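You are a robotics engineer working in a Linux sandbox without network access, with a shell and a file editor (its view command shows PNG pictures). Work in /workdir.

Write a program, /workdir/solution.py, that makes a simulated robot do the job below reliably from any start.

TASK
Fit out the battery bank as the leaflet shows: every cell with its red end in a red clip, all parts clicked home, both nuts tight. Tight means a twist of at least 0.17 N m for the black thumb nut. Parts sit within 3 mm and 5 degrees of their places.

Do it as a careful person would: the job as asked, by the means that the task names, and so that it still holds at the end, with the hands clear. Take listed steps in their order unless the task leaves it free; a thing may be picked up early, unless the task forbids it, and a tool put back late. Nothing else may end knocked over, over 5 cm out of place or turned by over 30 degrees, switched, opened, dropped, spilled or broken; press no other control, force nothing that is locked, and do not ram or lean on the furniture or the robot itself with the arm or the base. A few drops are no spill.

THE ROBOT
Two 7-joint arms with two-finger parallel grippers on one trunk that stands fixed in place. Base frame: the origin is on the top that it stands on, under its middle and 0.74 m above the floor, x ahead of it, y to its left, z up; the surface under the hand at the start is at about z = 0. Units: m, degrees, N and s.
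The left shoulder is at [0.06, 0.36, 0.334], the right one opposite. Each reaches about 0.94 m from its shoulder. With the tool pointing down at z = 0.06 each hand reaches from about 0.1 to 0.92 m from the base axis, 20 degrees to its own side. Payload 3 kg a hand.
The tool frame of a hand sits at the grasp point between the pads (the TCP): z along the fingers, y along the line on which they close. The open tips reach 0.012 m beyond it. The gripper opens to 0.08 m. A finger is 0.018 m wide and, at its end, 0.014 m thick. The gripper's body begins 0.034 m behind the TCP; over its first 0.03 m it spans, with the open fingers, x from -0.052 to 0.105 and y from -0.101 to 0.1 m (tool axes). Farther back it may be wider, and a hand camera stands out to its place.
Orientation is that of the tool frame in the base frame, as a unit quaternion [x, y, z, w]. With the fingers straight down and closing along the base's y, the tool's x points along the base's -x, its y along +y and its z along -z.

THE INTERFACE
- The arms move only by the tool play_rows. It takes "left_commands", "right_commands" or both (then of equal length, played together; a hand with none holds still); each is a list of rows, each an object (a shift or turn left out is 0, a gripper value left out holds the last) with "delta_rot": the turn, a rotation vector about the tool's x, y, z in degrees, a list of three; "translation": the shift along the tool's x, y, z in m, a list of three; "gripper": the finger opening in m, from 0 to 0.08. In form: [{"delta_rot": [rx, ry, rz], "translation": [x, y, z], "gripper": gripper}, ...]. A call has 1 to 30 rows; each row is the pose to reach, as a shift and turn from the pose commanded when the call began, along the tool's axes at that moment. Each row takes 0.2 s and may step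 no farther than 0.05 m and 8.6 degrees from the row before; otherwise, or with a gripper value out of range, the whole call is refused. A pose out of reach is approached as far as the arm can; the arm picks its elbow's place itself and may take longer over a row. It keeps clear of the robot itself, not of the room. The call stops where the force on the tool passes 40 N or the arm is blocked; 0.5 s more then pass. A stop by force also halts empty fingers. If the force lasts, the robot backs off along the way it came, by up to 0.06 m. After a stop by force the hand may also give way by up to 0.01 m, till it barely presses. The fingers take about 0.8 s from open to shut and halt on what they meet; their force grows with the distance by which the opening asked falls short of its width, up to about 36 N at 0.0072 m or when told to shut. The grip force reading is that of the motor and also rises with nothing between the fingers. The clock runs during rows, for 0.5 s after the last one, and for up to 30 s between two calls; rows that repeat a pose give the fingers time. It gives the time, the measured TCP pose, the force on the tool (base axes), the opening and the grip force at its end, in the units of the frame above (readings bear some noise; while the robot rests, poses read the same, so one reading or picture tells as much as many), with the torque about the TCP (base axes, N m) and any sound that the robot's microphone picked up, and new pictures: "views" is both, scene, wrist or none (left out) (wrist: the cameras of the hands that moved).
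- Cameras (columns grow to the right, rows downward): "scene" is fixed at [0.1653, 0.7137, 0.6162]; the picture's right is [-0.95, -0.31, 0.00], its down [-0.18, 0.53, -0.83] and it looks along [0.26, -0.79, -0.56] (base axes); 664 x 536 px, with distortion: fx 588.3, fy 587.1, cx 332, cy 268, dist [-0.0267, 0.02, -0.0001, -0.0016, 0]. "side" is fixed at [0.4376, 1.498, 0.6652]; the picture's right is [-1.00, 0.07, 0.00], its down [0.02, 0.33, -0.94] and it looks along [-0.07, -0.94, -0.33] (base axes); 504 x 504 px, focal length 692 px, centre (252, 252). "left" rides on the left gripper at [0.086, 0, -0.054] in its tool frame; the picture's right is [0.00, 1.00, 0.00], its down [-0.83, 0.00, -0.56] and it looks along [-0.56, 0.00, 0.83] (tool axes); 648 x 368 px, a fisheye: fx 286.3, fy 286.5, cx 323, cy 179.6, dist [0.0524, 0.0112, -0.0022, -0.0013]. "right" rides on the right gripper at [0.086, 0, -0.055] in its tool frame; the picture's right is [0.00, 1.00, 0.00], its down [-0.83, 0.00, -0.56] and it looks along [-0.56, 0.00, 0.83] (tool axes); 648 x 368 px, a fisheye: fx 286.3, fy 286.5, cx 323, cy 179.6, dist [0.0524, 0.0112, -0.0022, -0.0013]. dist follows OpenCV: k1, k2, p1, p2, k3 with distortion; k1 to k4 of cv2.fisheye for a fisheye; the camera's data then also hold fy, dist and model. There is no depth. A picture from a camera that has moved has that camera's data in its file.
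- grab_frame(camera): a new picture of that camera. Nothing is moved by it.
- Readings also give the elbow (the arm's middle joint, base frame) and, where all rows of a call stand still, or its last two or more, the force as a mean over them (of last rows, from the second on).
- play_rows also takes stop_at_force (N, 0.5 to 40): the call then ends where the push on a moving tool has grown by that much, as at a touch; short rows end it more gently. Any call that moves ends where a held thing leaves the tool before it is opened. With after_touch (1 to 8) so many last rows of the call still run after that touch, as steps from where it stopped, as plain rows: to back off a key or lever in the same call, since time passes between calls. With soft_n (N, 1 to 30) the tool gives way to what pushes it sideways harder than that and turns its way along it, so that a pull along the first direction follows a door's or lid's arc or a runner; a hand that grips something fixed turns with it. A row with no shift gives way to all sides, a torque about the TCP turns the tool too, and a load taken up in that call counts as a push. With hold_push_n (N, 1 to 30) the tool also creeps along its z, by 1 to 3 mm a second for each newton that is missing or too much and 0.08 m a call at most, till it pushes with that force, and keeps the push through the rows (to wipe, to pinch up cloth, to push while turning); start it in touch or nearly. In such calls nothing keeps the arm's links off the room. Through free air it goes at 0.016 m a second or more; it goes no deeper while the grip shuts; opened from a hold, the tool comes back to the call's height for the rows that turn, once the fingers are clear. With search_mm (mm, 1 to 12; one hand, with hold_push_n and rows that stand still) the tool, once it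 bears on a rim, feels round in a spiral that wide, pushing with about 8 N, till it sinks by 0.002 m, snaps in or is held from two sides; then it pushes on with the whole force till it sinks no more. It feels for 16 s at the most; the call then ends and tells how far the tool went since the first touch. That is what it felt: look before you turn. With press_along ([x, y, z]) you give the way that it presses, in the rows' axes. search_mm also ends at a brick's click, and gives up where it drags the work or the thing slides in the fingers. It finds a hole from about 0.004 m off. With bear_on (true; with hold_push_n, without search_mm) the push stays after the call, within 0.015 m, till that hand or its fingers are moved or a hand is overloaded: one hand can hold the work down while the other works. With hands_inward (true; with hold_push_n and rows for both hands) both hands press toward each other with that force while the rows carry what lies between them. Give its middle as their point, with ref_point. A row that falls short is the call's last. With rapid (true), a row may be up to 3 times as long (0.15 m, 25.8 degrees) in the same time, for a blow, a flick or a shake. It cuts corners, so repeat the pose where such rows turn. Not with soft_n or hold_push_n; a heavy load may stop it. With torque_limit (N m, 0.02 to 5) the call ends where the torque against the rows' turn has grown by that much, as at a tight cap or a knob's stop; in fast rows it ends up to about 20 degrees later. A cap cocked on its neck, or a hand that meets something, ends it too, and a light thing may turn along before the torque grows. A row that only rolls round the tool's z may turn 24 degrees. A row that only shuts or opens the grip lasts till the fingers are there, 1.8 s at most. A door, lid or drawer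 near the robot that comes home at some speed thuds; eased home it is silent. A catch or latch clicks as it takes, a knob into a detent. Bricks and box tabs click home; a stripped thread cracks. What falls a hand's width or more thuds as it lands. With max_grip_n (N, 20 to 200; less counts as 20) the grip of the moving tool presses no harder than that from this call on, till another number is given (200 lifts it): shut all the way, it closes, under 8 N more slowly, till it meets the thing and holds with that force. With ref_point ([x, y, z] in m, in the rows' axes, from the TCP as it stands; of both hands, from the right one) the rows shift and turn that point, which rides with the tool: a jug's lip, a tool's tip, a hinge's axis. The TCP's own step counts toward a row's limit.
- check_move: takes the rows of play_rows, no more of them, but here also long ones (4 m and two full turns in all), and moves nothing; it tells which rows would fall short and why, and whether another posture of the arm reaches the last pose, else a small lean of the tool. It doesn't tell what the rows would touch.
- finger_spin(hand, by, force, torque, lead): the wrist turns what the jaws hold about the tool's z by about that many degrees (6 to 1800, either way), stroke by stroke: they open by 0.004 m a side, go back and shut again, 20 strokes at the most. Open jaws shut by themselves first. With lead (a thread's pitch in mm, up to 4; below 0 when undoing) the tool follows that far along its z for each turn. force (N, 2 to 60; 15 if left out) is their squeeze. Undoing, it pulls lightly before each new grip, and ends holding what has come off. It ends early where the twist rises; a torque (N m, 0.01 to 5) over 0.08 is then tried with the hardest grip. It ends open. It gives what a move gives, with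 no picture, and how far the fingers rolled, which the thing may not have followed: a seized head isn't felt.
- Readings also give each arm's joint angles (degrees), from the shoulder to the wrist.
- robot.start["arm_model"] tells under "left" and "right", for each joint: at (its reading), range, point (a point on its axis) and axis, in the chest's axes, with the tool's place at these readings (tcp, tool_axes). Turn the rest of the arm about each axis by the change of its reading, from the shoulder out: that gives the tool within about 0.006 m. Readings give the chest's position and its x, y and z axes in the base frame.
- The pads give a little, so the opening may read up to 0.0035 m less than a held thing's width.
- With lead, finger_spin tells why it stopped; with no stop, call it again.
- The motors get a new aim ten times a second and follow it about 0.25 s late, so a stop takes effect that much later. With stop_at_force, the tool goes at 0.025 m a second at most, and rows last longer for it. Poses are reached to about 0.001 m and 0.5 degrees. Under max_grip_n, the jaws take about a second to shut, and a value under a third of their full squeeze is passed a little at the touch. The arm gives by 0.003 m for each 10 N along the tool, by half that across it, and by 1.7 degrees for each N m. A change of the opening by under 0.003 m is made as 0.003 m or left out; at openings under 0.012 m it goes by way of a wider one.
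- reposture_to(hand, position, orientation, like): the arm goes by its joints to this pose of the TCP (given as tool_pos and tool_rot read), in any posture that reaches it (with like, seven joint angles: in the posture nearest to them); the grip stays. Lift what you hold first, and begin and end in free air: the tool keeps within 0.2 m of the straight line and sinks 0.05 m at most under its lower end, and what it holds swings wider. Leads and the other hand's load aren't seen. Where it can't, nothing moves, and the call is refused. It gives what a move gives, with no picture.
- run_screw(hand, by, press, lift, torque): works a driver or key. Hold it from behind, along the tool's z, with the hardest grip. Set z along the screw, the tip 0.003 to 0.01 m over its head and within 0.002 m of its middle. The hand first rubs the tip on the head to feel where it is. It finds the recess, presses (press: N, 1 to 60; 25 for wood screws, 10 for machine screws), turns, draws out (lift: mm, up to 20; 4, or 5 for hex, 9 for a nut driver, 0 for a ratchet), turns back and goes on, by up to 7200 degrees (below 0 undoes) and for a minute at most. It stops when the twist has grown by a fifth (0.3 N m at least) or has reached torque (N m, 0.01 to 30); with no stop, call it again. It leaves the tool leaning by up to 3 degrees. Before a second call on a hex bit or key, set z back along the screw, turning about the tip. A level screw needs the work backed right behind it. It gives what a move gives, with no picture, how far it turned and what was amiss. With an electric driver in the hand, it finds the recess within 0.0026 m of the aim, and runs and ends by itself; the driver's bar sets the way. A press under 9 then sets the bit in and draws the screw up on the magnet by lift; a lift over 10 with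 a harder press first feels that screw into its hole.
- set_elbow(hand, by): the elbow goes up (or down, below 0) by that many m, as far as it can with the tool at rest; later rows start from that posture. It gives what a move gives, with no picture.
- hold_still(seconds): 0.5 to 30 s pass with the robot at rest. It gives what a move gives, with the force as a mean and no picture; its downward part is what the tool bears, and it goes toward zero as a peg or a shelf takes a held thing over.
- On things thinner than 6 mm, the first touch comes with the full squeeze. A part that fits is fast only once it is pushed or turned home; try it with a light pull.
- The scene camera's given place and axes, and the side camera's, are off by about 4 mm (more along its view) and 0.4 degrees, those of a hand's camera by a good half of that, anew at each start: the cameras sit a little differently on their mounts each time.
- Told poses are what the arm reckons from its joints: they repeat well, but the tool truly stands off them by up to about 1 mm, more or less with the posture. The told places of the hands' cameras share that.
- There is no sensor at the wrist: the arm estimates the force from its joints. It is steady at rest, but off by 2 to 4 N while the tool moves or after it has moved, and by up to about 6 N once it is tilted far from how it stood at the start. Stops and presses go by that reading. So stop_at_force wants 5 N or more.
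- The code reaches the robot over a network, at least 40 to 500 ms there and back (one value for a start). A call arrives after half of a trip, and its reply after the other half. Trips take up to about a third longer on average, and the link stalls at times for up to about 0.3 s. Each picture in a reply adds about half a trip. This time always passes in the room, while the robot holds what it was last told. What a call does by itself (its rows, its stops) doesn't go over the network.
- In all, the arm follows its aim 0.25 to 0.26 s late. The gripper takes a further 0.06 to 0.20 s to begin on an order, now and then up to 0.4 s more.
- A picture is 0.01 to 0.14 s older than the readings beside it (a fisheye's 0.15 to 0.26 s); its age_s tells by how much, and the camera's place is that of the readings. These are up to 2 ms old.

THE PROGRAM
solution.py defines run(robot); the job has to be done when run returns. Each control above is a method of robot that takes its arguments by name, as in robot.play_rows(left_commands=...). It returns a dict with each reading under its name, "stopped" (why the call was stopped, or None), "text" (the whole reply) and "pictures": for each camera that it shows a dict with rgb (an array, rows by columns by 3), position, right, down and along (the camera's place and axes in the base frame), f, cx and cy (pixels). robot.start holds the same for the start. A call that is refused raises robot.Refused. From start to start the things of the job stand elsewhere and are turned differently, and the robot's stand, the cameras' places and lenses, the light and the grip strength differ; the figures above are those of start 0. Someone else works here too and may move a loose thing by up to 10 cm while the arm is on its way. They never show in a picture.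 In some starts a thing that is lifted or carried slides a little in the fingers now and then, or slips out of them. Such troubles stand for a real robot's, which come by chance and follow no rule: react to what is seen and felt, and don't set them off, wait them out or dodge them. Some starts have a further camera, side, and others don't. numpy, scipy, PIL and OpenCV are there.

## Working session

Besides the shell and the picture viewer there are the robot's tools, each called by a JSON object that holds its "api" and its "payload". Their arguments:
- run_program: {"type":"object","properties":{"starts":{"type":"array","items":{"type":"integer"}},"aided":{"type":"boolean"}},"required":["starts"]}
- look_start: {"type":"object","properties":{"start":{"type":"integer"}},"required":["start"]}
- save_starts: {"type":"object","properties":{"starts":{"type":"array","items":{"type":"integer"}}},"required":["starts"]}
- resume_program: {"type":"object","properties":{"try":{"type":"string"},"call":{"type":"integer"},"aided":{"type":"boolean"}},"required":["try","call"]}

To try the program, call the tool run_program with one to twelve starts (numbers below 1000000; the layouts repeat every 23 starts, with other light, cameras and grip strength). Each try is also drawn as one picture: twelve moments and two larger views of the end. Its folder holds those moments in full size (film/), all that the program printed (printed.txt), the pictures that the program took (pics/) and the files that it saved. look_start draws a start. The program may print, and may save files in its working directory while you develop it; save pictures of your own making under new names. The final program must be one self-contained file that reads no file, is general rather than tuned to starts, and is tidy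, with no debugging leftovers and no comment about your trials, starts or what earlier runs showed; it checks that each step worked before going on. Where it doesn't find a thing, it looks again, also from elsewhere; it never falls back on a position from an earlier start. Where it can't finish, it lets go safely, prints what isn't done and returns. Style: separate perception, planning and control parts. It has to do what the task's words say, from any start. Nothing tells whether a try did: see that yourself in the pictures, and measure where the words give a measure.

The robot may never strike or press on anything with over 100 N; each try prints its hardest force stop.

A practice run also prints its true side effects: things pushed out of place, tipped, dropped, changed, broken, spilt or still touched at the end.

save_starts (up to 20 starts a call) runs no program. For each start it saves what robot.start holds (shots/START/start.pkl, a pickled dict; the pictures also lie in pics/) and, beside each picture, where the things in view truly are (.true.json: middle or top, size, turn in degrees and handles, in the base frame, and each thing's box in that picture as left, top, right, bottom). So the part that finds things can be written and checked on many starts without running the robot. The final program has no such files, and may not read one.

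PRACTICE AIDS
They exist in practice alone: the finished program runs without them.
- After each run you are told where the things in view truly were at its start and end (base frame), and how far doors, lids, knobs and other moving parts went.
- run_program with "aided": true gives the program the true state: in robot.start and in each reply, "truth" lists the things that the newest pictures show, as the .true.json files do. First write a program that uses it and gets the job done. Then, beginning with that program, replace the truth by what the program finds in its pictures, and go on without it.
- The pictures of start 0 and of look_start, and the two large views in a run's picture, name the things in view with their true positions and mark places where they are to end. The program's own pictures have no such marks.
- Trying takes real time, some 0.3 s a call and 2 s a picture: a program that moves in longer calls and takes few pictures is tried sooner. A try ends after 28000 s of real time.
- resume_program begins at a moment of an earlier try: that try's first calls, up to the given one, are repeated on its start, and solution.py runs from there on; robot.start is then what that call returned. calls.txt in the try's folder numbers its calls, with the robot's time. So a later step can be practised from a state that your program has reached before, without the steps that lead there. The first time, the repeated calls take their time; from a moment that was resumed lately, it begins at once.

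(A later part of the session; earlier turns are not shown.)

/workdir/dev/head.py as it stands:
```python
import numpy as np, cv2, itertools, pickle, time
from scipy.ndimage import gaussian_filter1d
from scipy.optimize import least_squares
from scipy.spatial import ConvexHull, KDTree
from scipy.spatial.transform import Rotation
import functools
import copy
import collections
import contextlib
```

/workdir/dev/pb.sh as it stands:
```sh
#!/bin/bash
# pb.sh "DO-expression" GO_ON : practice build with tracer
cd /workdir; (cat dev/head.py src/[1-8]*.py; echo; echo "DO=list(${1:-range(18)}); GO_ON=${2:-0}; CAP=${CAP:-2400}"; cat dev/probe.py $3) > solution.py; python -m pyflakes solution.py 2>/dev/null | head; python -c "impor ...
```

```bash
cd /workdir; cat src/56_handling.py src/58_fitting.py src/60_job.py
```

```text
# ======================================================================================
# Control: taking, passing on and setting down parts
# ======================================================================================

# Speeds of the tool (m/s): near things, and where it may touch them.
NEAR, CREEP = 0.06, 0.009
# The push (N) that tells of a touch, and the opening below which shut fingers hold nothing.
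TOUCH, EMPTY = 7, 0.0006


class Handler:
    """Carries out holds on one kind of part."""

    def __init__(self, crew, kind, place):
        self.crew, self.bench, self.kind, self.place = crew, crew.bench, kind, place
        self.barred, self.doubted = set(), []

    def planner(self, *without):
        joints = {hand: arm.joints for hand, arm in self.crew.arms.items()}
        return Planner(self.crew.models, self.bench.obstacles(*without), joints, self.kind, self.place, self.barred)

    @contextlib.contextmanager
    def trying(self, hold):
        """A hold that gives trouble is not planned again."""
        try:
            yield self.crew.arms[hold.hand]
        except Trouble:
            self.barred.add(hold.family)
            raise

    def come_to(self, hold, posture, alone=True):
        with self.trying(hold) as arm:
            if alone:
                self.crew.park(self.crew.other(arm))
            if not arm.part and abs(arm.width - hold.opening) > 0.0015:
                arm.grip(hold.opening)
            self.crew.travel(arm, posture)
        return arm

    def last_look(self, arm, thing):
        """Where a thing is as this arm reckons, from just before it; one found again where it was missed is trusted."""
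        view = self.crew.look(arm)
        if all(np.linalg.norm(thing.spot - spot) > 0.003 for spot in self.doubted) and not shows(view, thing):
            self.doubted.append(thing.spot)
            raise Trouble(f"the {thing.kind.name} is no longer where it was")
        return fit_shifted(view, thing.kind.shape, thing.pose, np.array([0.0015, 0.0015, 0.0006]))[0]

    def close_on(self, hold, pose):
        """Goes in round a part at this pose and shuts the fingers; backs out again if that fails."""
        tool = pose @ hold.grasp
        with self.trying(hold) as arm:
            arm.line((moved(tool, hold.way * 0.8), NEAR), (moved(tool, hold.way * 0.1), NEAR), (tool, 2 * CREEP), stop_at_force=TOUCH + 1)
            short = (inv(tool) @ arm.pose)[:3, 3]
            if np.linalg.norm(short) < 0.002:
                arm.grip(0.0)
                if arm.grips(hold.width):
                    arm.part, arm.hold = self.kind, Hold(arm.hand, hold.grasp @ shift(short[0], 0, short[2]), hold.width)
                    return arm
                arm.grip(hold.opening)
            arm.line((moved(tool, hold.way), NEAR))
            raise Trouble(f"the {arm.hand} hand got no hold of the {self.kind.name}")

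    def let_go(self, arm, hold):
        """Opens the fingers and backs away by the way of the hold."""
        arm.grip(hold.opening)
        arm.part = arm.hold = None
        first = hold.way * 0.3 if abs(arm.pose[2, 1]) < 0.1 else -arm.pose[:3, 2] * 0.014
        arm.line((moved(arm.pose, first), NEAR / 2), (moved(arm.pose, hold.way), NEAR))

    def feel_hold(self, arm):
        if not arm.grips(arm.hold.width):
            raise Trouble(f"the {self.kind.name} has slipped out of the {arm.hand} hand")

    def check_hold(self, arm):
        """Looks how the part lies in the hand now; returns the picture."""
        self.feel_hold(arm)
        view = self.crew.look(arm)
        pose, _ = fit_held(self.kind, view, arm.pose, arm.hold.grasp, self.crew.random)
        arm.hold = Hold(arm.hand, inv(pose) @ arm.pose, arm.hold.width)
        return view

    def pick(self, thing, hold):
        arm = self.come_to(hold, hold.path[0])
        pose = self.last_look(arm, thing)
        self.bench.forget(thing.spot, self.kind.radius + 0.015)
        self.close_on(hold, pose)
        self.bench.loose.remove(thing)
        arm.line((moved(arm.pose, hold.way * 0.25), NEAR / 2), (moved(arm.pose, hold.way), NEAR))

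    def pass_on(self, giving, taking):
        """Hands the part over, unless it turns out to have slid so far that the holds no longer fit."""
        giver = self.come_to(giving, giving.path[-1])
        self.check_hold(giver)
        taking = self.planner().taking_anew(giver.hold, taking, giver.part_pose)
        if not taking:
            return
        taker = self.come_to(taking, taking.path[0], alone=False)
        self.feel_hold(giver)
        pose, _ = fit_shifted(self.crew.look(taker), self.kind.shape, giver.part_pose, np.full(3, 0.0012))
        try:
            self.close_on(taking, pose)
        except Trouble:
            self.barred.add(bearing_of(inv(giver.hold.grasp) @ taking.grasp))
            raise
        self.let_go(giver, giving)

    def set_down(self, arm):
        """Lowers what a hand holds till it touches an open part of the bench, and leaves it there."""
        hold = rest_for(self.planner(), arm.hold, self.bench.board, self.crew.random)
        if not hold:
            raise Trouble(f"there is no room to put the {self.kind.name} down")
        self.come_to(hold, hold.path[0])
        arm.line((hold.tool, 2 * CREEP), stop_at_force=TOUCH)
        self.bench.forget(arm.pose[:3, 3], 0.08)
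        self.bench.loose.append(Thing(self.kind, arm.part_pose))
        self.let_go(arm, hold)

    def touch(self, thing, hold):
        """Sets a fingertip on top of a thing."""
        arm = self.come_to(hold, hold.path[0])
        tool = moved(hold.tool, (self.last_look(arm, thing) - thing.pose)[:3, 3])
        with self.trying(hold):
            arm.line((moved(tool, hold.way * 0.5), NEAR), (moved(tool, EZ * 0.005), NEAR / 2), stop_at_force=TOUCH)
            if not arm.stopped:
                arm.line((moved(tool, -EZ * 0.006), CREEP), stop_at_force=TOUCH - 1)
            if "force" not in arm.stopped or np.linalg.norm((arm.pose - tool)[:3, 3]) > 0.006:
                arm.line((moved(tool, hold.way), NEAR))
                raise Trouble(f"the {arm.hand} hand did not come to rest on the {thing.kind.name}")
        return arm

    def drag(self, thing, hold, stroke):
        """Draws a part over the bench under a fingertip, in pieces that each start gently."""
        arm = self.touch(thing, hold)
        start, along, length = arm.pose, unit(stroke), np.linalg.norm(stroke)
        pressed, went = moved(start, -EZ * 0.002), 0.0
        for _ in range(6):
            ramp = [(min(went + way, length), speed) for way, speed in ((0.002, 0.004), (0.008, 0.008), (0.08, 0.02))]
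            arm.line((moved(pressed, along * went), CREEP), *[(moved(pressed, along * way), speed) for way, speed in ramp],
                     stop_at_force=25)
            went = (arm.pose - start)[:3, 3] @ along
            if went > length - 0.004 or (arm.stopped and "force" not in arm.stopped):
                break
        arm.line((moved(start, along * went + EZ * 0.006), NEAR / 2), (moved(start, along * went + hold.way), NEAR))
        self.bench.forget(thing.spot + along * went / 2, abs(went) / 2 + thing.kind.radius + 0.015)
        thing.pose = moved(thing.pose, along * went)


# ======================================================================================
# Control: putting parts in their places
# ======================================================================================

# How far above its place a part first meets its clips, its studs or its socket (m).
LEAD_IN = {CELL: 0.012, COVER: 0.018, NUT: 0.015}
PIN_LENGTH = 0.010
FIRM_PUSH = 24
# How the arm gives (N/m).
STIFFNESS = 2800
# The nuts' thread, the twist that they are given (N m) and the least turn that runs one down (degrees).
PITCH, TIGHT, RUN_DOWN = 0.001, 0.25, 1500


class Fitter(Handler):
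    """Sees one step of the leaflet through."""

    def __init__(self, crew, finder, kind, place):
        super().__init__(crew, kind, place)
        self.finder = finder

    def holder(self):
        return next((arm for arm in self.crew.arms.values() if arm.part), None)

    def fetch(self):
        """Finds the part and picks it up, after carrying or drawing it into the open if need be."""
        for _ in range(6):
            thing = self.finder.find(self.kind)
            planner = self.planner(thing)
            picks = planner.picks(thing.pose)
            holds, _ = planner.plan(picks)
            if holds:
                return self.pick(thing, holds[0])
            if not any(map(planner.reached_seats, HANDS)):
                break
            hold = next(filter(planner.reaches, picks), None)
            drag = not hold and drag_of(planner, thing, self.crew.random)
            if hold:
                self.pick(thing, hold)
                self.set_down(self.holder())
            elif drag:
                self.drag(thing, *drag)
            else:
                break
        self.barred.clear()
        raise Trouble(f"no way was found to bring the {self.kind.name} to its place")

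    def deliver(self):
        """Brings the part from the hand that holds it to its place."""
        first = self.holder().hold
        for _ in range(7):
            holds, meeting = self.planner().plan([self.holder().hold], self.holder().hold is not first)
            if not holds:
                break
            if meeting:
                self.pass_on(*meeting)
            elif self.seat(holds[-1]):
                return
        self.set_down(self.holder())
        raise Trouble(f"the {self.kind.name} could not be brought to its place as it was held")

    def seat(self, hold):
        """Puts the part in its place, unless it turns out to have slid so far that the hold no longer fits."""
        arm = self.come_to(hold, hold.path[0])
        place = hold.tool @ inv(hold.grasp)
        for attempt in range(3):
            view = self.check_hold(arm)
            tool = place @ arm.hold.grasp
            distance, angle = gap(tool, hold.tool)
            if distance > 0.003 or angle > 5:
                return False
            if self.kind in SOCKETS:
                hiding = [b for thing in self.bench.seated + [Thing(self.kind, arm.part_pose)] for b in thing.boxes()]
                tool = moved(tool, socket_shift(view, SOCKETS[self.kind][1], self.place, hiding))
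            if self.enter(arm, tool, feel=attempt > 0) and (self.kind is not NUT or self.screw_down(arm)):
                self.let_go(arm, hold)
                self.confirm(arm)
                return True
            arm.line((moved(arm.pose, EZ * 0.008), NEAR / 2), (moved(tool, hold.way), NEAR))
        raise Trouble(f"the {self.kind.name} did not find its way in")

    def enter(self, arm, tool, feel):
        """Lowers the part into its clips, over its studs or into its socket; tells whether it went home."""
        lead = LEAD_IN.get(self.kind, PIN_LENGTH)
        clicks = self.kind not in (COVER, NUT)

        def height():
            return (arm.pose - tool)[2, 3]

        def press(push):
            arm.line((moved(arm.pose, -EZ * (height() + 0.004 + push / STIFFNESS)), CREEP), stop_at_force=push)
            self.feel_hold(arm)

        arm.sounds = ""
        if arm.line((moved(tool, EZ * 0.034), NEAR), (moved(tool, EZ * (lead + 0.003)), NEAR), stop_at_force=TOUCH + 1):
            return False
        if feel and self.kind is not CELL:
            press(TOUCH - 1)
            arm.feel_for_hole(0.003, 12)
            if not arm.stopped:
                return False
        if not clicks:
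            press(TOUCH + 1)
            return height() < (0.002 if self.kind is COVER else lead - 0.004)
        press(FIRM_PUSH)
        if not arm.sounds and height() < lead - 0.004:
            press(FIRM_PUSH + 8)
        return "snap" in arm.sounds and height() < 0.003

    def screw_down(self, arm):
        """Runs the nut down its stud; tells whether it is tight. One that binds or never seats is taken off again."""
        turned = 0
        for _ in range(4):
            turned += arm.spin(1000, TIGHT, PITCH)
            if "torque asked for" in arm.stopped:
                if turned > RUN_DOWN:
                    return True
                break
        for _ in range(2):
            if arm.width > arm.hold.width + 0.004:
                arm.spin(-min(turned + 360, 1500), 2 * TIGHT, PITCH)
        arm.grip(0.0)
        return False

    def confirm(self, arm):
        """Checks by eye that the part is in its place."""
        views, spot = [self.crew.look(arm)], apply(self.place, self.kind.middle)
        for _ in range(2):
            if not shows_in_place(views[-1], self.kind, self.place):
                views += self.finder.look_at(spot, 0.13, 55, views)
        if not shows_in_place(views[-1], self.kind, self.place):
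            thing = self.bench.identify(self.kind.colour, spot, views, True)
            if not (thing and thing.kind is self.kind and is_in_place(self.kind, thing.pose, self.place)):
                self.finder.look_round(spot)
                raise Trouble(f"the {self.kind.name} is not seen in its place")
        self.bench.add_seated(Thing(self.kind, self.place))

    def recover(self):
        """After trouble: lifts the hands off the work, and looks for what has fallen out of them."""
        for arm in self.crew.arms.values():
            if arm.pose[2, 3] < 0.055:
                arm.line((moved(arm.pose, EZ * 0.03), NEAR / 2), stop_at_force=15)
        arm = self.holder()
        if arm:
            arm.grip(0.0)
            if arm.width < EMPTY:
                arm.part = arm.hold = None
                self.bench.forget(arm.pose[:3, 3], np.inf)
                self.finder.look_round(arm.pose[:3, 3] * [1, 1, 0])

    def see_through(self):
        """Tries till the part is in its place; a part that is held amiss, or gave trouble twice, is picked up anew."""
        mishaps = 0
        for _ in range(10):
            try:
                arm = self.holder()
                if arm and (mishaps > 1 or not arm.grips(arm.hold.width)):
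                    self.set_down(arm)
                if not self.holder():
                    mishaps = 0
                    self.fetch()
                return self.deliver()
            except Trouble as trouble:
                print(f"Trying again: {trouble}.")
                mishaps += 1
                self.recover()
        if self.holder():
            with contextlib.suppress(Trouble):
                self.set_down(self.holder())
        raise Impasse(f"the {self.kind.name} could not be put in its place")


# ======================================================================================
# The job
# ======================================================================================

def run(robot):
    crew = Crew(robot)
    finder = Finder(crew)
    done = 0
    try:
        finder.take_bearings()
        for kind, place in STEPS:
            Fitter(crew, finder, kind, crew.bench.board @ frame(np.array(place) * MM)).see_through()
            done += 1
        print("All parts are in their places and both nuts are tight.")
    except (Trouble, Impasse) as reason:
        print(f"Stopped: {reason}. Not done: " + ", ".join(kind.name for kind, _ in STEPS[done:]) + ".")
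    for arm in crew.arms.values():
        with contextlib.suppress(Trouble):
            crew.park(arm)
```

```bash
cd /workdir; cat dev/probe.py; cat dev/feas.py; cat dev/lg.sh
```

```text
# ---- practice tracer ----
import sys, traceback
np.set_printoptions(precision=1, suppress=True, linewidth=200)
_LOG=open('log.txt','w',buffering=1); _S=dict(n=0,t=0,truth=[],crew=None,pics=0); _REC=[]; _VIEWS={}
def log(*a): print(*a,file=_LOG)
def _B(p):
    b=_S['crew'].bench; return (apply(inv(b.board),p) if b else np.array(p))*1000
class _Proxy:
    def __init__(s,r): s.r=r; s.start=r.start; s.Refused=r.Refused
    def __getattr__(s,name):
        f=getattr(s.r,name)
        def g(**k):
            h=k.get('hand') or k.get('camera') or ('left' if 'left_commands' in k else 'right')
            try: r=f(**k)
            except s.Refused as e:
                _S['n']+=1; log('  #%d REFUSED'%_S['n'],name,h,e,np.round(k.get('like',[]))); raise
            _S['n']+=1
            if name=='grab_frame': _S['truth']=r.get('truth',[]); _S['pics']+=1; return r
            _S['t']=r['time']
            if _S['t']>CAP: raise SystemError('time cap')
            o={a:b for a,b in k.items() if a in('stop_at_force','hold_push_n','search_mm','by')}
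            rows=k.get(h+'_commands')
            if rows: o['n']=len(rows); o['d']=np.array(rows[-1]['translation'])*1000; 
            if rows and 'gripper' in rows[0]: o={'grip':round(rows[0]['gripper']*1000,1)}
            x={a:(b.split('): ')[-1][:70] if a=='stopped' else b) for a,b in r.items() if not a.startswith(('left','right','chest','stop' + 's so','stopped in')) and a not in('text','pictures','truth','time') and b}
            if name!='grab_frame' or x: log('  #%d %.0f'%(_S['n'],r['time']),name[:4],h[0],o or '','p',_B(r[h+'_tool_pos']),'f',np.array(r[h+'_ft_force']),'w %.1f'%(r[h+'_width']*1000),np.round(r[h+'_joint angles']).astype(int) if name[:4]=='repo' else '',x or '')
            return r
        return g
def _wrap(owner,name,after):
    f=owner[name] if isinstance(owner,dict) else getattr(owner,name)
    def g(*a,**k):
        t=time.process_time(); r=f(*a,**k); after(r,time.process_time()-t,*a); return r
    if isinstance(owner,dict): owner[name]=g
    else: setattr(owner,name,g)
_NAMES={'cell':'battery cell','cover':'cell cover','nut':'black thumb nut'}
def _err(kind,pose):
    lo=np.min([s.low for s in kind.shape.solids],0); hi=np.max([s.high for s in kind.shape.solids],0); c=apply(pose,(lo+hi)/2)
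    m=[t for t in _S['truth'] if t['name']==_NAMES.get(kind.name,kind.name)]
    if not m: return ''
    t=min(m,key=lambda t:np.linalg.norm(c-t['centre']))
    return 'err %s tilt %.0f/%d'%((c-t['centre'])*1000,np.degrees(np.arccos(np.clip(pose[2,2],-1,1))),t['tilt'])
def _tw(T): return untwist(T)*[1000,1000,1000,57.3,57.3,57.3]
def _look(v,t,crew,arm):
    _S['view']=v; v.call=_S['n']; _VIEWS[v.call]=v_meta=dict(hand=v.hand,pose=v.pose,told=v.told,hands=np.float32(v.hands),balls=np.float32(v.balls),boxes=np.float32(v.boxes),tones=v.tones,tool=arm.pose,truth=_S['truth'])
_wrap(Crew,'look',_look)
def _insp(r,t,f,thing):
    log('inspect',thing.kind.name,_B(thing.spot),'->',r and '%s %s cr %.2f lead %.0f flat %d %s'%(r.kind.name,_B(r.spot),r.credence,r.lead,r.flat,_err(r.kind,r.pose)),'%.1fs'%t,'view',max(_VIEWS))
_wrap(Finder,'inspect',_insp)
def _ident(r,t,b,colour,spot,views,thorough):
    if thorough: _REC.append(('identify',colour,spot,[v.call for v in views],r and (r.kind.name,r.pose)))
_wrap(Bench,'identify',_ident)
def _held(r,t,kind,view,tool,grasp,rnd):
    r,q=r; _REC.append(('held',kind.name,view.call,tool,grasp,r)); log('held',kind.name,'view',view.call,_tw(inv(tool)@r@grasp),'q %.2f'%q,_err(kind,r),'%.1fs'%t)
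_wrap(globals(),'fit_held',_held)
def _sock(r,t,view,shape,place,hiding): log('socket',r*1000)
_wrap(globals(),'socket_shift',_sock)
def _shifted(r,t,view,shape,pose,spread):
    kind=next((k for k,_ in STEPS if k.shape is shape),None)
    if kind: _REC.append(('last',kind.name,view.call,pose,r[0])); log('last look',kind.name,'view',view.call,(r[0]-pose)[:3,3]*1000,'q %.2f'%r[1],_err(kind,r[0]))
_wrap(globals(),'fit_shifted',_shifted)
def _plan(r,t,p,starts,*a):
    log('plan',p.kind.name,len(starts),r[0] and [(h.hand[0],round(h.width*1000),h.opening and round(h.opening*1000),h.tool is not None and round(float(lean_of(h.tool)))) for h in r[0]],'%.1fs'%t)
_wrap(Planner,'plan',_plan)
def _drag(r,t,p,thing,*a): log('drag',r and (r[0].hand,lean_of(r[0].tool).round(),r[0].opening,r[0].path[-1].round(),r[1]*1000),'%.1fs'%t)
_wrap(globals(),'drag_of',_drag)
def _anew(r,t,*a):
    if not r: log('taking anew: none')
_wrap(Planner,'taking_anew',_anew)
_SEEN={}
def _inpl(r,t,view,kind,place):
    if view.call in _SEEN: return
    _SEEN[view.call]=r; pose,(seen,)=refine([view],kind.shape,place,(4,3,2,1.5),near_pose(place,[0.002]*3+[0.05]*3),slack=SLACK)
    _REC.append(('seen',kind.name,view.call,place,pose)); log('confirm',kind.name,'view',view.call,r,_tw(inv(place)@pose),'q %.2f'%agreement(view,kind.shape,seen),_err(kind,place))
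_wrap(globals(),'shows_in_place',_inpl)
def _state(tag):
    c=_S['crew']; b=c.bench
    _REC.append(('state',tag,_S['n'],dict(board=b.board,leaflet=b.leaflet,cal={h:(a.correction,a.offset,a.mount) for h,a in c.arms.items()},joints={h:a.joints for h,a in c.arms.items()},
        loose=[(t.kind.name,t.pose,t.credence,t.inspected) for t in b.loose],seated=[(t.kind.name,t.pose) for t in b.seated])))
    pickle.dump((_VIEWS,_REC),open('rec.pkl','wb'))
def _bear(r,t,f):
    log('bearings',f.bench.board[:3,3]*1000,'%.0fs'%t,[(x.kind.name,tuple(_B(x.spot).round().astype(int).tolist()),round(float(x.credence),1)) for x in f.bench.loose])
_wrap(Finder,'take_bearings',_bear)
_init=Crew.__init__
def _ci(s,r): _S['crew']=s; _init(s,r)
Crew.__init__=_ci
_see=Fitter.see_through; _OUT=[]
def _st(f):
    k=_S['step']=_S.get('step',-1)+1
    if k not in DO: return
    log('=== step',k,f.kind.name,'call',_S['n'],'t %.0f'%_S['t']); _state(k); t0=_S['t']
    try: _see(f)
    except (Trouble,Impasse) as e:
        if not GO_ON: raise
        print(e); _OUT.append('%d:FAIL'%k)
        for a in f.crew.arms.values():
            if a.part: a.grip(0.06); a.part=a.hold=None
    else: _OUT.append('%d:%.0f'%(k,_S['t']-t0))
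Fitter.see_through=_st
_rec=Fitter.recover
def _rc(f): log('TROUBLE',sys.exc_info()[1]); _state('trouble'); _rec(f)
Fitter.recover=_rc
_run=run
def run(robot):
    try: _run(_Proxy(robot))
    except Exception: traceback.print_exc(limit=-3,file=sys.stdout); log(traceback.format_exc())
    if _S['crew'].bench: _state('end')
    print(' '.join(_OUT),'| t %.0f pics %d cpu %.0f'%(_S['t'],_S['pics'],time.process_time()))
from ld import *
def world(i):
    B=pickle.load(open(f'cal/{i}.pkl','rb'))[0]; bench=make_bench(i,B); P=pickle.load(open(f'cal/q{i}.pkl','rb'))
    for n,T in P.items(): bench.loose.append(Thing(KINDS[n],T))
    S=pickle.load(open(f'cal/s{i}.pkl','rb'))
    for t in data(i)['truth']:
        k=KINDS[t['name']]; c=np.array(t['centre']); a=np.radians(t['yaw']); d=np.array([np.cos(a),np.sin(a),0])
        if k is COVER: bench.loose.append(Thing(k,aimed(c*[1,1,0],EZ,d)))
        if k is CELL:
            c[2]=0.0176 if c[2]>0.015 else 0.0106
            m=[T for n,T,cr in S if n=='cell' and np.linalg.norm(T[:3,3]-c)<0.012]
            if m and m[0][:3,1]@d>0: d=-d
            bench.loose.append(Thing(k,aimed(c,EZ,-d+(0 if not m or abs(m[0][2,1])<0.1 else EZ*m[0][2,1]))))
    for n,T,cr in S:
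        if n=='nut' and cr>0.5: bench.loose.append(Thing(NUT,frame(apply(T,NUT.middle)*[1,1,0])))
    return bench
def rest(P,holds,meet):
    s=holds[0].hand[0]; lean=lean_of(holds[0].tool)
    for _ in range(4):
        if not meet: return s+'%d/%d'%(lean,lean_of(holds[-1].tool))
        s+=holds[1].hand[0]; holds,meet=P.plan([Hold(holds[1].hand,holds[1].grasp,holds[1].width)],True)
        if not holds: break
    return s+'BAD'
def study(i,only=None):
    bench=world(i); out=[]; base=_M['right'].shoulder
    for n,(kind,pl) in enumerate(STEPS):
        if only and n not in only: bench.loose=[x for x in bench.loose if x is not next((l for l in bench.loose if l.kind is kind),None)]; bench.seated.append(Thing(kind,bench.board@shift(*np.array(pl)*MM))); continue
        place=bench.board@shift(*np.array(pl)*MM); mine=[l for l in bench.loose if l.kind is kind]
        t0=time.time(); res='NONE'; l=None
        for l in mine:
            P=Planner(_M,bench.obstacles(l),{h:READY for h in HANDS},kind,place)
            pk=P.picks(l.pose); holds,meet=P.plan(pk)
            if holds: res=rest(P,holds,meet); break
        else:
          if mine:
            res='<%d'%(np.linalg.norm((l.spot-base)[:2])*1000)
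            for _ in range(4):
                P=Planner(_M,bench.obstacles(l),{h:READY for h in HANDS},kind,place); rnd=np.random.default_rng(_)
                if not any(map(P.reached_seats,HANDS)): res+=' NOSEAT'; break
                h=next(filter(P.reaches,P.picks(l.pose)),None); d=rest_for(P,h,bench.board,rnd) if h else drag_of(P,l,rnd)
                if not d: res+=' XXX(p%d @%s)'%(len(pk),(apply(inv(bench.board),l.spot)[:2]*1000).round().astype(int)); break
                if h: l.pose=d.tool@inv(d.grasp); res+=' stage%s'%(apply(inv(bench.board),l.spot)[:2]*1000).round().astype(int)
                else: d,st=d; l.pose=moved(l.pose,st); res+=' %s%d%s:%d'%(d.hand[0],lean_of(d.tool).round(),'o' if d.opening else '',np.linalg.norm(st)*1000)
                P=Planner(_M,bench.obstacles(l),{h:READY for h in HANDS},kind,place); holds,meet=P.plan(P.picks(l.pose))
                if holds: res+=' '+rest(P,holds,meet); break
            else: res+=' XXX'
            res+='>'
        bench.loose=[x for x in bench.loose if x is not l]; bench.seated.append(Thing(kind,place))
        if res[0]=='<' or res=='NONE' or len(res.rstrip('0123456789/'))>3 or time.time()-t0>12: out.append('%s:%s%s'%(kind.name[:2]+kind.name.split()[-1][:1],res,'[%.0f]'%(time.time()-t0) if time.time()-t0>5 else ''))
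    print(i,' '.join(out),flush=True)
from ld import _M
if __name__=='__main__':
    for i in map(int,sys.argv[1:]): study(i)
#!/bin/bash
# lg.sh RUN STEP [lines] [skip] : compact log of a step
awk "/=== step $2 /{f=1} /=== step $(($2+1)) /{f=0} f" /workdir/runs/$1/log.txt | grep -v " repo .*\] *$" | sed -e "s/'stop_at_force'/saf/; s/the force on the tool changed by as much as was asked[^']*/F/; s/array(//; s/'//g; s/  */ /g; s/\[ /[/g" | cut -c1-170 | tail -n +${4:-1} | head -${3:-50}
```

```bash
cd /workdir; export OMP_NUM_THREADS=1 OPENBLAS_NUM_THREADS=1; CAP=2600 dev/pb.sh "range(18)" 1; cp -r src dev/src_022; cd dev; (nohup python feas.py 0 1 3 5 6 8 9 11 12 > feasA.txt 2>&1 &); (nohup python feas.py 13 15 16 18 19 20 21 22 > feasB.txt 2>&1 &); sleep 1
```

```text
(no output)
```

{"api": "run_program", "payload": {"starts": [32,35,26,37], "aided": true}}

```text
start 32: the program ran to its end; ended at 45 s after 26 calls; force stops 0; side effects: none; picture: runs/022_start32/film.png
truly, at the start (base frame, m): cell cover middle [0.485, -0.489, 0.011], turned -89.0 degrees; yellow fuse middle [0.426, -0.673, 0.005], turned 99.0 degrees; green fuse middle [0.378, -0.883, 0.005], turned -43.0 degrees; orange fuse middle [0.162, -0.449, 0.005], turned -102.0 degrees; blue fuse middle [0.178, -0.657, 0.005], turned 86.0 degrees; black relay middle [0.137, -0.771, 0.014], turned -48.0 degrees; purple relay middle [0.438, -0.874, 0.014], turned -62.0 degrees; volt meter middle [0.435, -0.633, 0.014], turned -4.0 degrees; charging module middle [0.534, -0.737, 0.015], turned 71.0 degrees; isolator link middle [0.243, -0.685, 0.008], turned -176.0 degrees; battery cell middle [0.209, -0.24, 0.015], turned 7.0 degrees; battery cell middle [0.3, -0.255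, 0.018], turned 90.0 degrees; battery cell middle [0.34, -0.255, 0.018], turned -90.0 degrees; battery cell middle [0.378, -0.255, 0.018], turned -90.0 degrees; battery cell middle [0.416, -0.255, 0.018], turned 90.0 degrees; battery cell middle [0.439, -0.352, 0.01], turned -47.0 degrees
truly, at the end (base frame, m): cell cover middle [0.485, -0.489, 0.011], turned -89.0 degrees; yellow fuse middle [0.426, -0.673, 0.005], turned 99.0 degrees; green fuse middle [0.378, -0.883, 0.005], turned -43.0 degrees; orange fuse middle [0.162, -0.449, 0.005], turned -102.0 degrees; blue fuse middle [0.178, -0.657, 0.005], turned 86.0 degrees; black relay middle [0.137, -0.771, 0.014], turned -48.0 degrees; purple relay middle [0.438, -0.874, 0.014], turned -62.0 degrees; volt meter middle [0.435, -0.633, 0.014], turned -4.0 degrees; charging module middle [0.534, -0.737, 0.015], turned 71.0 degrees; isolator link middle [0.243, -0.685, 0.008], turned -176.0 degrees; battery cell middle [0.209, -0.24, 0.015], turned 7.0 degrees; battery cell middle [0.3, -0.255, 0.018], turned 90.0 degrees; battery cell middle [0.34, -0.255, 0.018], turned -90.0 degrees; battery cell middle [0.378, -0.255, 0.018], turned -90.0 degrees; battery cell middle [0.416, -0.255, 0.018], turned 90.0 degrees; battery cell middle [0.439, -0.352, 0.01], turned -47.0 degrees
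Traceback (most recent call last):
  File "solution.py", line 1148, in spot_leaflet
    self.leaflet = find_leaflet(views, self.board, self.random)
                   ~~~~~~~~~~~~^^^^^^^^^^^^^^^^^^^^^^^^^^^^^^^^
  File "solution.py", line 828, in find_leaflet
    images = [evidence(view, "wood") * telling(view, "wood", 1.5 * view.eye[2]) for view in views]
                                       ~~~~~~~^^^^^^^^^^^^^^^^^^^^^^^^^^^^^^^^^
  File "solution.py", line 544, in telling
    return (depth > distance) & (tone & TONES[colour] == 0)
                                        ~~~~~^^^^^^^^
KeyError: 'wood'
 | t 44 pics 10 cpu 4

start 35: the program ran to its end; ended at 35 s after 24 calls; force stops 0; side effects: none; picture: runs/022_start35/film.png
truly, at the start (base frame, m): cell cover middle [0.507, -0.121, 0.011], turned -88.0 degrees; yellow fuse middle [0.1, -0.207, 0.005], turned -108.0 degrees; green fuse middle [0.591, -0.429, 0.005], turned 91.0 degrees; orange fuse middle [0.099, -0.47, 0.005], turned -20.0 degrees; blue fuse middle [0.268, -0.46, 0.005], turned 66.0 degrees; black relay middle [0.141, -0.115, 0.014], turned 159.0 degrees; purple relay middle [0.383, -0.549, 0.014], turned 51.0 degrees; volt meter middle [0.376, -0.281, 0.013], turned 0.0 degrees; charging module middle [0.414, -0.492, 0.015], turned -3.0 degrees; isolator link middle [0.51, -0.371, 0.008], turned 133.0 degrees; battery cell middle [0.082, 0.127, 0.011], turned -147.0 degrees; battery cell middle [0.3, 0.145, 0.018], turned 90.0 degrees; battery cell middle [0.34, 0.145, 0.018], turned -90.0 degrees; battery cell middle [0.378, 0.145, 0.018], turned -90.0 degrees; battery cell middle [0.416, 0.145, 0.018], turned 90.0 degrees; battery cell middle [0.498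, 0.026, 0.011], turned -163.0 degrees
truly, at the end (base frame, m): cell cover middle [0.507, -0.121, 0.011], turned -88.0 degrees; yellow fuse middle [0.1, -0.207, 0.005], turned -108.0 degrees; green fuse middle [0.591, -0.429, 0.005], turned 91.0 degrees; orange fuse middle [0.099, -0.47, 0.005], turned -20.0 degrees; blue fuse middle [0.268, -0.46, 0.005], turned 66.0 degrees; black relay middle [0.141, -0.115, 0.014], turned 159.0 degrees; purple relay middle [0.383, -0.549, 0.014], turned 51.0 degrees; volt meter middle [0.376, -0.281, 0.013], turned 0.0 degrees; charging module middle [0.414, -0.492, 0.015], turned -3.0 degrees; isolator link middle [0.51, -0.371, 0.008], turned 133.0 degrees; battery cell middle [0.082, 0.127, 0.011], turned -147.0 degrees; battery cell middle [0.3, 0.145, 0.018], turned 90.0 degrees; battery cell middle [0.34, 0.145, 0.018], turned -90.0 degrees; battery cell middle [0.378, 0.145, 0.018], turned -90.0 degrees; battery cell middle [0.416, 0.145, 0.018], turned 90.0 degrees; battery cell middle [0.498, 0.026, 0.011], turned -163.0 degrees
Traceback (most recent call last):
  File "solution.py", line 1148, in spot_leaflet
    self.leaflet = find_leaflet(views, self.board, self.random)
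                   ~~~~~~~~~~~~^^^^^^^^^^^^^^^^^^^^^^^^^^^^^^^^
  File "solution.py", line 828, in find_leaflet
    images = [evidence(view, "wood") * telling(view, "wood", 1.5 * view.eye[2]) for view in views]
                                       ~~~~~~~^^^^^^^^^^^^^^^^^^^^^^^^^^^^^^^^^
  File "solution.py", line 544, in telling
    return (depth > distance) & (tone & TONES[colour] == 0)
                                        ~~~~~^^^^^^^^
KeyError: 'wood'
 | t 34 pics 10 cpu 4

start 26: the program ran to its end; ended at 44 s after 29 calls; force stops 0; side effects: none; picture: runs/022_start26/film.png
truly, at the start (base frame, m): cell cover middle [0.515, -0.36, 0.011], turned -93.0 degrees; yellow fuse middle [0.536, -0.716, 0.005], turned -4.0 degrees; green fuse middle [0.148, -0.44, 0.005], turned -103.0 degrees; orange fuse middle [0.595, -0.668, 0.005], turned -96.0 degrees; blue fuse middle [0.298, -0.849, 0.005], turned 163.0 degrees; black relay middle [0.537, -0.553, 0.014], turned -172.0 degrees; purple relay middle [0.073, -0.582, 0.014], turned -113.0 degrees; volt meter middle [0.385, -0.766, 0.013], turned 32.0 degrees; charging module middle [0.154, -0.628, 0.015], turned 28.0 degrees; isolator link middle [0.463, -0.527, 0.008], turned -170.0 degrees; battery cell middle [0.122, -0.168, 0.011], turned -95.0 degrees; battery cell middle [0.3, -0.155, 0.018], turned 90.0 degrees; battery cell middle [0.34, -0.155, 0.018], turned -90.0 degrees; battery cell middle [0.378, -0.155, 0.018], turned -90.0 degrees; battery cell middle [0.416, -0.155, 0.018], turned 90.0 degrees; battery cell middle [0.499, -0.235, 0.01], turned 16.0 degrees
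truly, at the end (base frame, m): cell cover middle [0.515, -0.36, 0.011], turned -93.0 degrees; yellow fuse middle [0.536, -0.716, 0.005], turned -4.0 degrees; green fuse middle [0.148, -0.44, 0.005], turned -103.0 degrees; orange fuse middle [0.595, -0.668, 0.005], turned -96.0 degrees; blue fuse middle [0.298, -0.849, 0.005], turned 163.0 degrees; black relay middle [0.537, -0.553, 0.014], turned -172.0 degrees; purple relay middle [0.073, -0.582, 0.014], turned -113.0 degrees; volt meter middle [0.385, -0.766, 0.013], turned 32.0 degrees; charging module middle [0.154, -0.628, 0.015], turned 28.0 degrees; isolator link middle [0.463, -0.527, 0.008], turned -170.0 degrees; battery cell middle [0.122, -0.168, 0.011], turned -95.0 degrees; battery cell middle [0.3, -0.155, 0.018], turned 90.0 degrees; battery cell middle [0.34, -0.155, 0.018], turned -90.0 degrees; battery cell middle [0.378, -0.155, 0.018], turned -90.0 degrees; battery cell middle [0.416, -0.155, 0.018], turned 90.0 degrees; battery cell middle [0.499, -0.235, 0.01], turned 16.0 degrees
Traceback (most recent call last):
  File "solution.py", line 1148, in spot_leaflet
    self.leaflet = find_leaflet(views, self.board, self.random)
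                   ~~~~~~~~~~~~^^^^^^^^^^^^^^^^^^^^^^^^^^^^^^^^
  File "solution.py", line 828, in find_leaflet
    images = [evidence(view, "wood") * telling(view, "wood", 1.5 * view.eye[2]) for view in views]
                                       ~~~~~~~^^^^^^^^^^^^^^^^^^^^^^^^^^^^^^^^^
  File "solution.py", line 544, in telling
    return (depth > distance) & (tone & TONES[colour] == 0)
                                        ~~~~~^^^^^^^^
KeyError: 'wood'
 | t 44 pics 10 cpu 4

start 37: the program ran to its end; ended at 53 s after 27 calls; force stops 0; side effects: none; picture: runs/022_start37/film.png
truly, at the start (base frame, m): cell cover middle [0.496, -0.448, 0.011], turned -94.0 degrees; yellow fuse middle [0.176, -0.722, 0.005], turned -34.0 degrees; green fuse middle [0.184, -0.796, 0.005], turned 55.0 degrees; orange fuse middle [0.452, -0.677, 0.005], turned 171.0 degrees; blue fuse middle [0.517, -0.683, 0.005], turned -55.0 degrees; black relay middle [0.507, -0.751, 0.014], turned -12.0 degrees; purple relay middle [0.314, -0.905, 0.014], turned -103.0 degrees; volt meter middle [0.056, -0.79, 0.014], turned 82.0 degrees; charging module middle [0.138, -0.644, 0.015], turned -139.0 degrees; isolator link middle [0.533, -0.821, 0.008], turned 40.0 degrees; battery cell middle [0.262, -0.255, 0.018], turned -90.0 degrees; battery cell middle [0.3, -0.255, 0.018], turned 90.0 degrees; battery cell middle [0.34, -0.255, 0.018], turned -90.0 degrees; battery cell middle [0.378, -0.255, 0.018], turned -90.0 degrees; battery cell middle [0.416, -0.255, 0.018], turned 90.0 degrees; battery cell middle [0.535, -0.247, 0.011], turned -115.0 degrees
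truly, at the end (base frame, m): cell cover middle [0.496, -0.448, 0.011], turned -94.0 degrees; yellow fuse middle [0.176, -0.722, 0.005], turned -34.0 degrees; green fuse middle [0.184, -0.796, 0.005], turned 55.0 degrees; orange fuse middle [0.452, -0.677, 0.005], turned 171.0 degrees; blue fuse middle [0.517, -0.683, 0.005], turned -55.0 degrees; black relay middle [0.507, -0.751, 0.014], turned -12.0 degrees; purple relay middle [0.314, -0.905, 0.014], turned -103.0 degrees; volt meter middle [0.056, -0.79, 0.014], turned 82.0 degrees; charging module middle [0.138, -0.644, 0.015], turned -139.0 degrees; isolator link middle [0.533, -0.821, 0.008], turned 40.0 degrees; battery cell middle [0.262, -0.255, 0.018], turned -90.0 degrees; battery cell middle [0.3, -0.255, 0.018], turned 90.0 degrees; battery cell middle [0.34, -0.255, 0.018], turned -90.0 degrees; battery cell middle [0.378, -0.255, 0.018], turned -90.0 degrees; battery cell middle [0.416, -0.255, 0.018], turned 90.0 degrees; battery cell middle [0.535, -0.247, 0.011], turned -115.0 degrees
Traceback (most recent call last):
  File "solution.py", line 1148, in spot_leaflet
    self.leaflet = find_leaflet(views, self.board, self.random)
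                   ~~~~~~~~~~~~^^^^^^^^^^^^^^^^^^^^^^^^^^^^^^^^
  File "solution.py", line 828, in find_leaflet
    images = [evidence(view, "wood") * telling(view, "wood", 1.5 * view.eye[2]) for view in views]
                                       ~~~~~~~^^^^^^^^^^^^^^^^^^^^^^^^^^^^^^^^^
  File "solution.py", line 544, in telling
    return (depth > distance) & (tone & TONES[colour] == 0)
                                        ~~~~~^^^^^^^^
KeyError: 'wood'
 | t 52 pics 10 cpu 4
```

```bash
cd /workdir; cat src/31_colour.py; sed -n 105,152p src/34_board.py; diff <(cat dev/src_019/31_colour.py) src/31_colour.py
```

```text
# ======================================================================================
# Perception: colours
# ======================================================================================

# A hue is the logarithms of red over green and of blue over green. Each colour runs along a line
# of hues, from pale in a glare to deep in the shade.
HUES = {"wood": [(0.2, -0.31), (0.37, -0.65)], "grey": [(-0.03, -0.2), (0.0, 0.0), (0.12, -0.18)],
        "teal": [(-0.3, -0.05), (-1.6, -0.03)], "blue": [(-0.1, 0.25), (-0.3, 0.45), (-0.9, 0.62)],
        "green": [(-0.15, -0.24), (-0.45, -0.55), (-1.2, -0.9)], "purple": [(0.2, 0.2), (0.6, 0.75)],
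        "red": [(0.6, -0.1), (1.1, -0.17), (1.7, -0.4)], "yellow": [(0.14, -0.55), (0.23, -0.95), (0.26, -2.2)],
        "orange": [(0.36, -0.25), (0.62, -0.6), (0.75, -1.05), (0.82, -1.8)]}
WOOD_HUE = np.array([0.255, -0.4])


@functools.cache
def hue_table(colour):
    """For a grid of hues: from -1 (plainly another colour) to 1 (plainly this one)."""
    grid = np.stack(np.meshgrid(*[np.linspace(-2.5, 2.5, 251)] * 2), -1)
    away = {}
    for name, line in HUES.items():
        points = np.concatenate([np.linspace(a, b, 30) for a, b in zip(line, line[1:])])
        away[name] = KDTree(points).query(grid)[0]
    own = np.minimum(away.pop("wood"), away.pop("grey")) if colour == "plain" else away.pop(colour)
    return np.clip((np.min(list(away.values()), 0) - own) / 0.1, -1, 1).astype(np.float32)


@remembered
def hues(view):
    """Per pixel: its hue and the logarithm of its brightness over the wood's. The wood shows the camera's cast."""
    r, g, b = cv2.split(np.log(cv2.GaussianBlur(view.rgb, (0, 0), 0.9) + 4))
    raw = np.dstack([r - g, b - g, np.maximum(np.maximum(r, g), b)])
    some = raw[::4, ::4].reshape(-1, 3)
    wood = some[(np.abs(some[:, :2] - WOOD_HUE) < [0.13, 0.2]).all(1) & (some[:, 2] > 3.5)]
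    return (raw - (np.median(wood, 0) - [*WOOD_HUE, 0] if len(wood) > 400 else [0, 0, 4.8])).astype(np.float32)


@remembered
def against_wood(view):
    """Per pixel: by how much it is paler, and by how much brighter, than the wood round it."""
    hue = hues(view)
    weight = ((evidence(view, "wood") > 0.5) & (hue[..., 2] > -1.1)).astype(np.float32)
    small = cv2.resize(np.dstack([hue * weight[..., None], weight]), None, fx=1 / 8, fy=1 / 8, interpolation=cv2.INTER_AREA)
    small = cv2.GaussianBlur(small, (0, 0), 2.5) + np.float32([*WOOD_HUE, 0, 1]) * 0.002
    apart = hue - cv2.resize(small[..., :3] / small[..., 3:], (view.width, view.height))
    return 0.84 * apart[..., 1] - 0.54 * apart[..., 0], apart[..., 2]


@remembered
def evidence(view, colour):
    """Per pixel: from -1 (it is not of this colour) to 1 (it is)."""
    if colour not in ("black", "white", "metal"):
        return cv2.remap(hue_table(colour), (hues(view)[..., :2] + 2.5) * 50, None, cv2.INTER_LINEAR,
                         borderMode=cv2.BORDER_REPLICATE)
    paler, brighter = against_wood(view)
    pale = (paler - 0.1) / 0.05
    if colour == "white":
        fits = np.minimum(pale, (brighter + 0.65) / 0.2)
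    elif colour == "black":
        fits = np.maximum(np.minimum(pale, (-0.1 - brighter) / 0.2), (-0.8 - brighter) / 0.2)
    else:
        fits = np.maximum(pale, (np.abs(brighter + 0.15) - 0.55) / 0.2)
    return np.minimum(np.clip(fits, -1, 1), evidence(view, "plain"))


def telling(view, colour, distance):
    """The pixels that can tell of a thing of this colour at this distance: nothing before it, nothing like it behind."""
    depth, tone = view.backdrop()
    return (depth > distance) & (tone & TONES[colour] == 0)
                    np.tile([0.0003] * 3 + [0.0006] * 3, len(views))]

    def unpack(scaled):
        v = scaled * spreads
        hands = {hand: (twist(v[3 + 9 * k:9 + 9 * k]), v[9 + 9 * k:12 + 9 * k]) for k, hand in enumerate(HANDS)}
        return board @ twist(np.r_[v[:2], 0, 0, 0, v[2]]), hands, v[21:].reshape(-1, 6)

    def misses(scaled):
        pose, hands, wobbles = unpack(scaled)
        rows = [(view.project(apply(pose, seen[:, :3]), moved(view.told @ hands[view.hand][0] @ twist(wobble),
                                                              hands[view.hand][1])) - seen[:, 3:]).ravel() / 0.15
                for view, seen, wobble in zip(views, sightings, wobbles)]
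        for hand in HANDS:
            camera = mounts[hand] @ hands[hand][0]
            rays = pad_rays[hand] @ camera[:3, :3].T
            points = camera[:3, 3] + rays * (PAD_FRONT * MM - camera[0, 3]) / rays[:, :1]
            rows.append((points[np.arange(len(points)), pads[hand][:, 2].astype(int)] - pads[hand][:, 3]) / 0.00015)
        return np.concatenate(rows + [scaled])

    fit = least_squares(misses, np.zeros(len(spreads)), loss="soft_l1", f_scale=2.0, max_nfev=30)
    counts = {hand: sum(len(seen) for view, seen in zip(views, sightings) if view.hand == hand) for hand in HANDS}
    return *unpack(fit.x)[:2], counts


def find_leaflet(views, board, random):
    """The frame of the leaflet behind the board: the wood ends at its foot and at its two sides."""
    half, lean = LEAFLET_WIDTH / 2 * MM, turn(EY, LEAFLET_LEAN)
    along, up = np.linspace(-0.9, 0.9, 15) * half, np.linspace(0.01, 0.1, 6)
    edge = np.array([(0, y, 0) for y in along] + [(0, side * half, z) for side in (-1, 1) for z in up])
    inward = np.array([EZ] * len(along) + [-side * EY for side in (-1, 1) for _ in up])
    outward = np.array([-lean[0, :3]] * len(along) + list(-inward[len(along):]))
    images = [evidence(view, "wood") * telling(view, "wood", 1.5 * view.eye[2]) for view in views]

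    def merit(poses):
        total = np.zeros(len(poses))
        for reach in (0.003, 0.009, 0.02):
            points = apply(lean, np.r_[edge + outward * reach, edge + inward * reach])
            points = points @ poses[:, :3, :3].swapaxes(1, 2) + poses[:, None, :3, 3] * [1, 1, 0]
            for view, image in zip(views, images):
                pixels = view.project(points)
                outer, inner = np.split(view.sample(pixels, image) * view.inside(pixels), 2, 1)
                total += (np.maximum(outer, 0) * np.maximum(-inner, 0)).sum(1)
        return total

    poses = np.array([board @ shift(x, y) @ turn(EZ, yaw) for x in np.arange(0.2, 0.33, 0.01)
                      for y in np.arange(-0.2, 0.1, 0.03) for yaw in (-8, -4, 0, 4, 8)])
    poses, merits = climb(merit, poses[np.argsort(-merit(poses))[:6]], random, 14, 0.012, 2, EZ)
    return moved(poses[0], -EZ * poses[0, 2, 3]) if merits[0] > 40 else None
70c70
<     return (depth > distance) & (tone < (MOTLEY if colour in HUES else GREY))
---
>     return (depth > distance) & (tone & TONES[colour] == 0)
```

```bash
cd /workdir; grep -n "TONES\|MOTLEY\|GREY" src/*.py | cut -c1-200; grep -n "telling(" src/*.py | cut -c1-160
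```

```text
src/30_camera.py:29:TONES = {colour: 1 << bit for bit, colour in enumerate(
src/30_camera.py:31:WOODEN, GREY, MOTLEY = 0, TONES["black"] | TONES["white"] | TONES["metal"], sum(TONES.values())
src/30_camera.py:109:        tone = np.r_[self.tones, np.full(len(self.balls), GREY)][depths.argmin(1)].reshape(depth.shape)
src/31_colour.py:70:    return (depth > distance) & (tone & TONES[colour] == 0)
src/36_poses.py:46:            alike = tone[row[own], column[own]] & TONES.get(colour, TONES[kind.colour]) > 0
src/38_bench.py:71:        groups = [(BOARD.boxes(self.board, ["plate", "socket", "post"]), GREY), (FITTINGS.boxes(self.board), WOODEN),
src/38_bench.py:72:                  (BOARD.boxes(self.board, ["clip"]), GREY | TONES["red"]), (self.feet, GREY),
src/38_bench.py:73:                  (surroundings(self.board, self.leaflet)[:-1 if self.leaflet is None else None], MOTLEY)]
src/38_bench.py:74:        groups += [(thing.boxes(["body"]), GREY | sum(TONES[colour] for colour in thing.kind.colours)) for thing in self.seated]
src/38_bench.py:85:        view.boxes, view.tones = np.array(boxes + view.hands), np.array(tones + [GREY] * len(view.hands))
src/38_bench.py:103:            weight = worth * (depth > distance - 0.012) * (tone & TONES[colour] == 0)
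src/38_bench.py:207:        open_ground = point_gaps(coarse, np.array(boxes)[np.array(tones) & TONES[colour] > 0]).min(-1) > 0.012
src/31_colour.py:67:def telling(view, colour, distance):
src/34_board.py:136:    images = [evidence(view, "wood") * telling(view, "wood", 1.5 * view.eye[2]) for view in views]
src/36_poses.py:21:        image = evidence(view, colour) * telling(view, colour, distance - 0.008)
```

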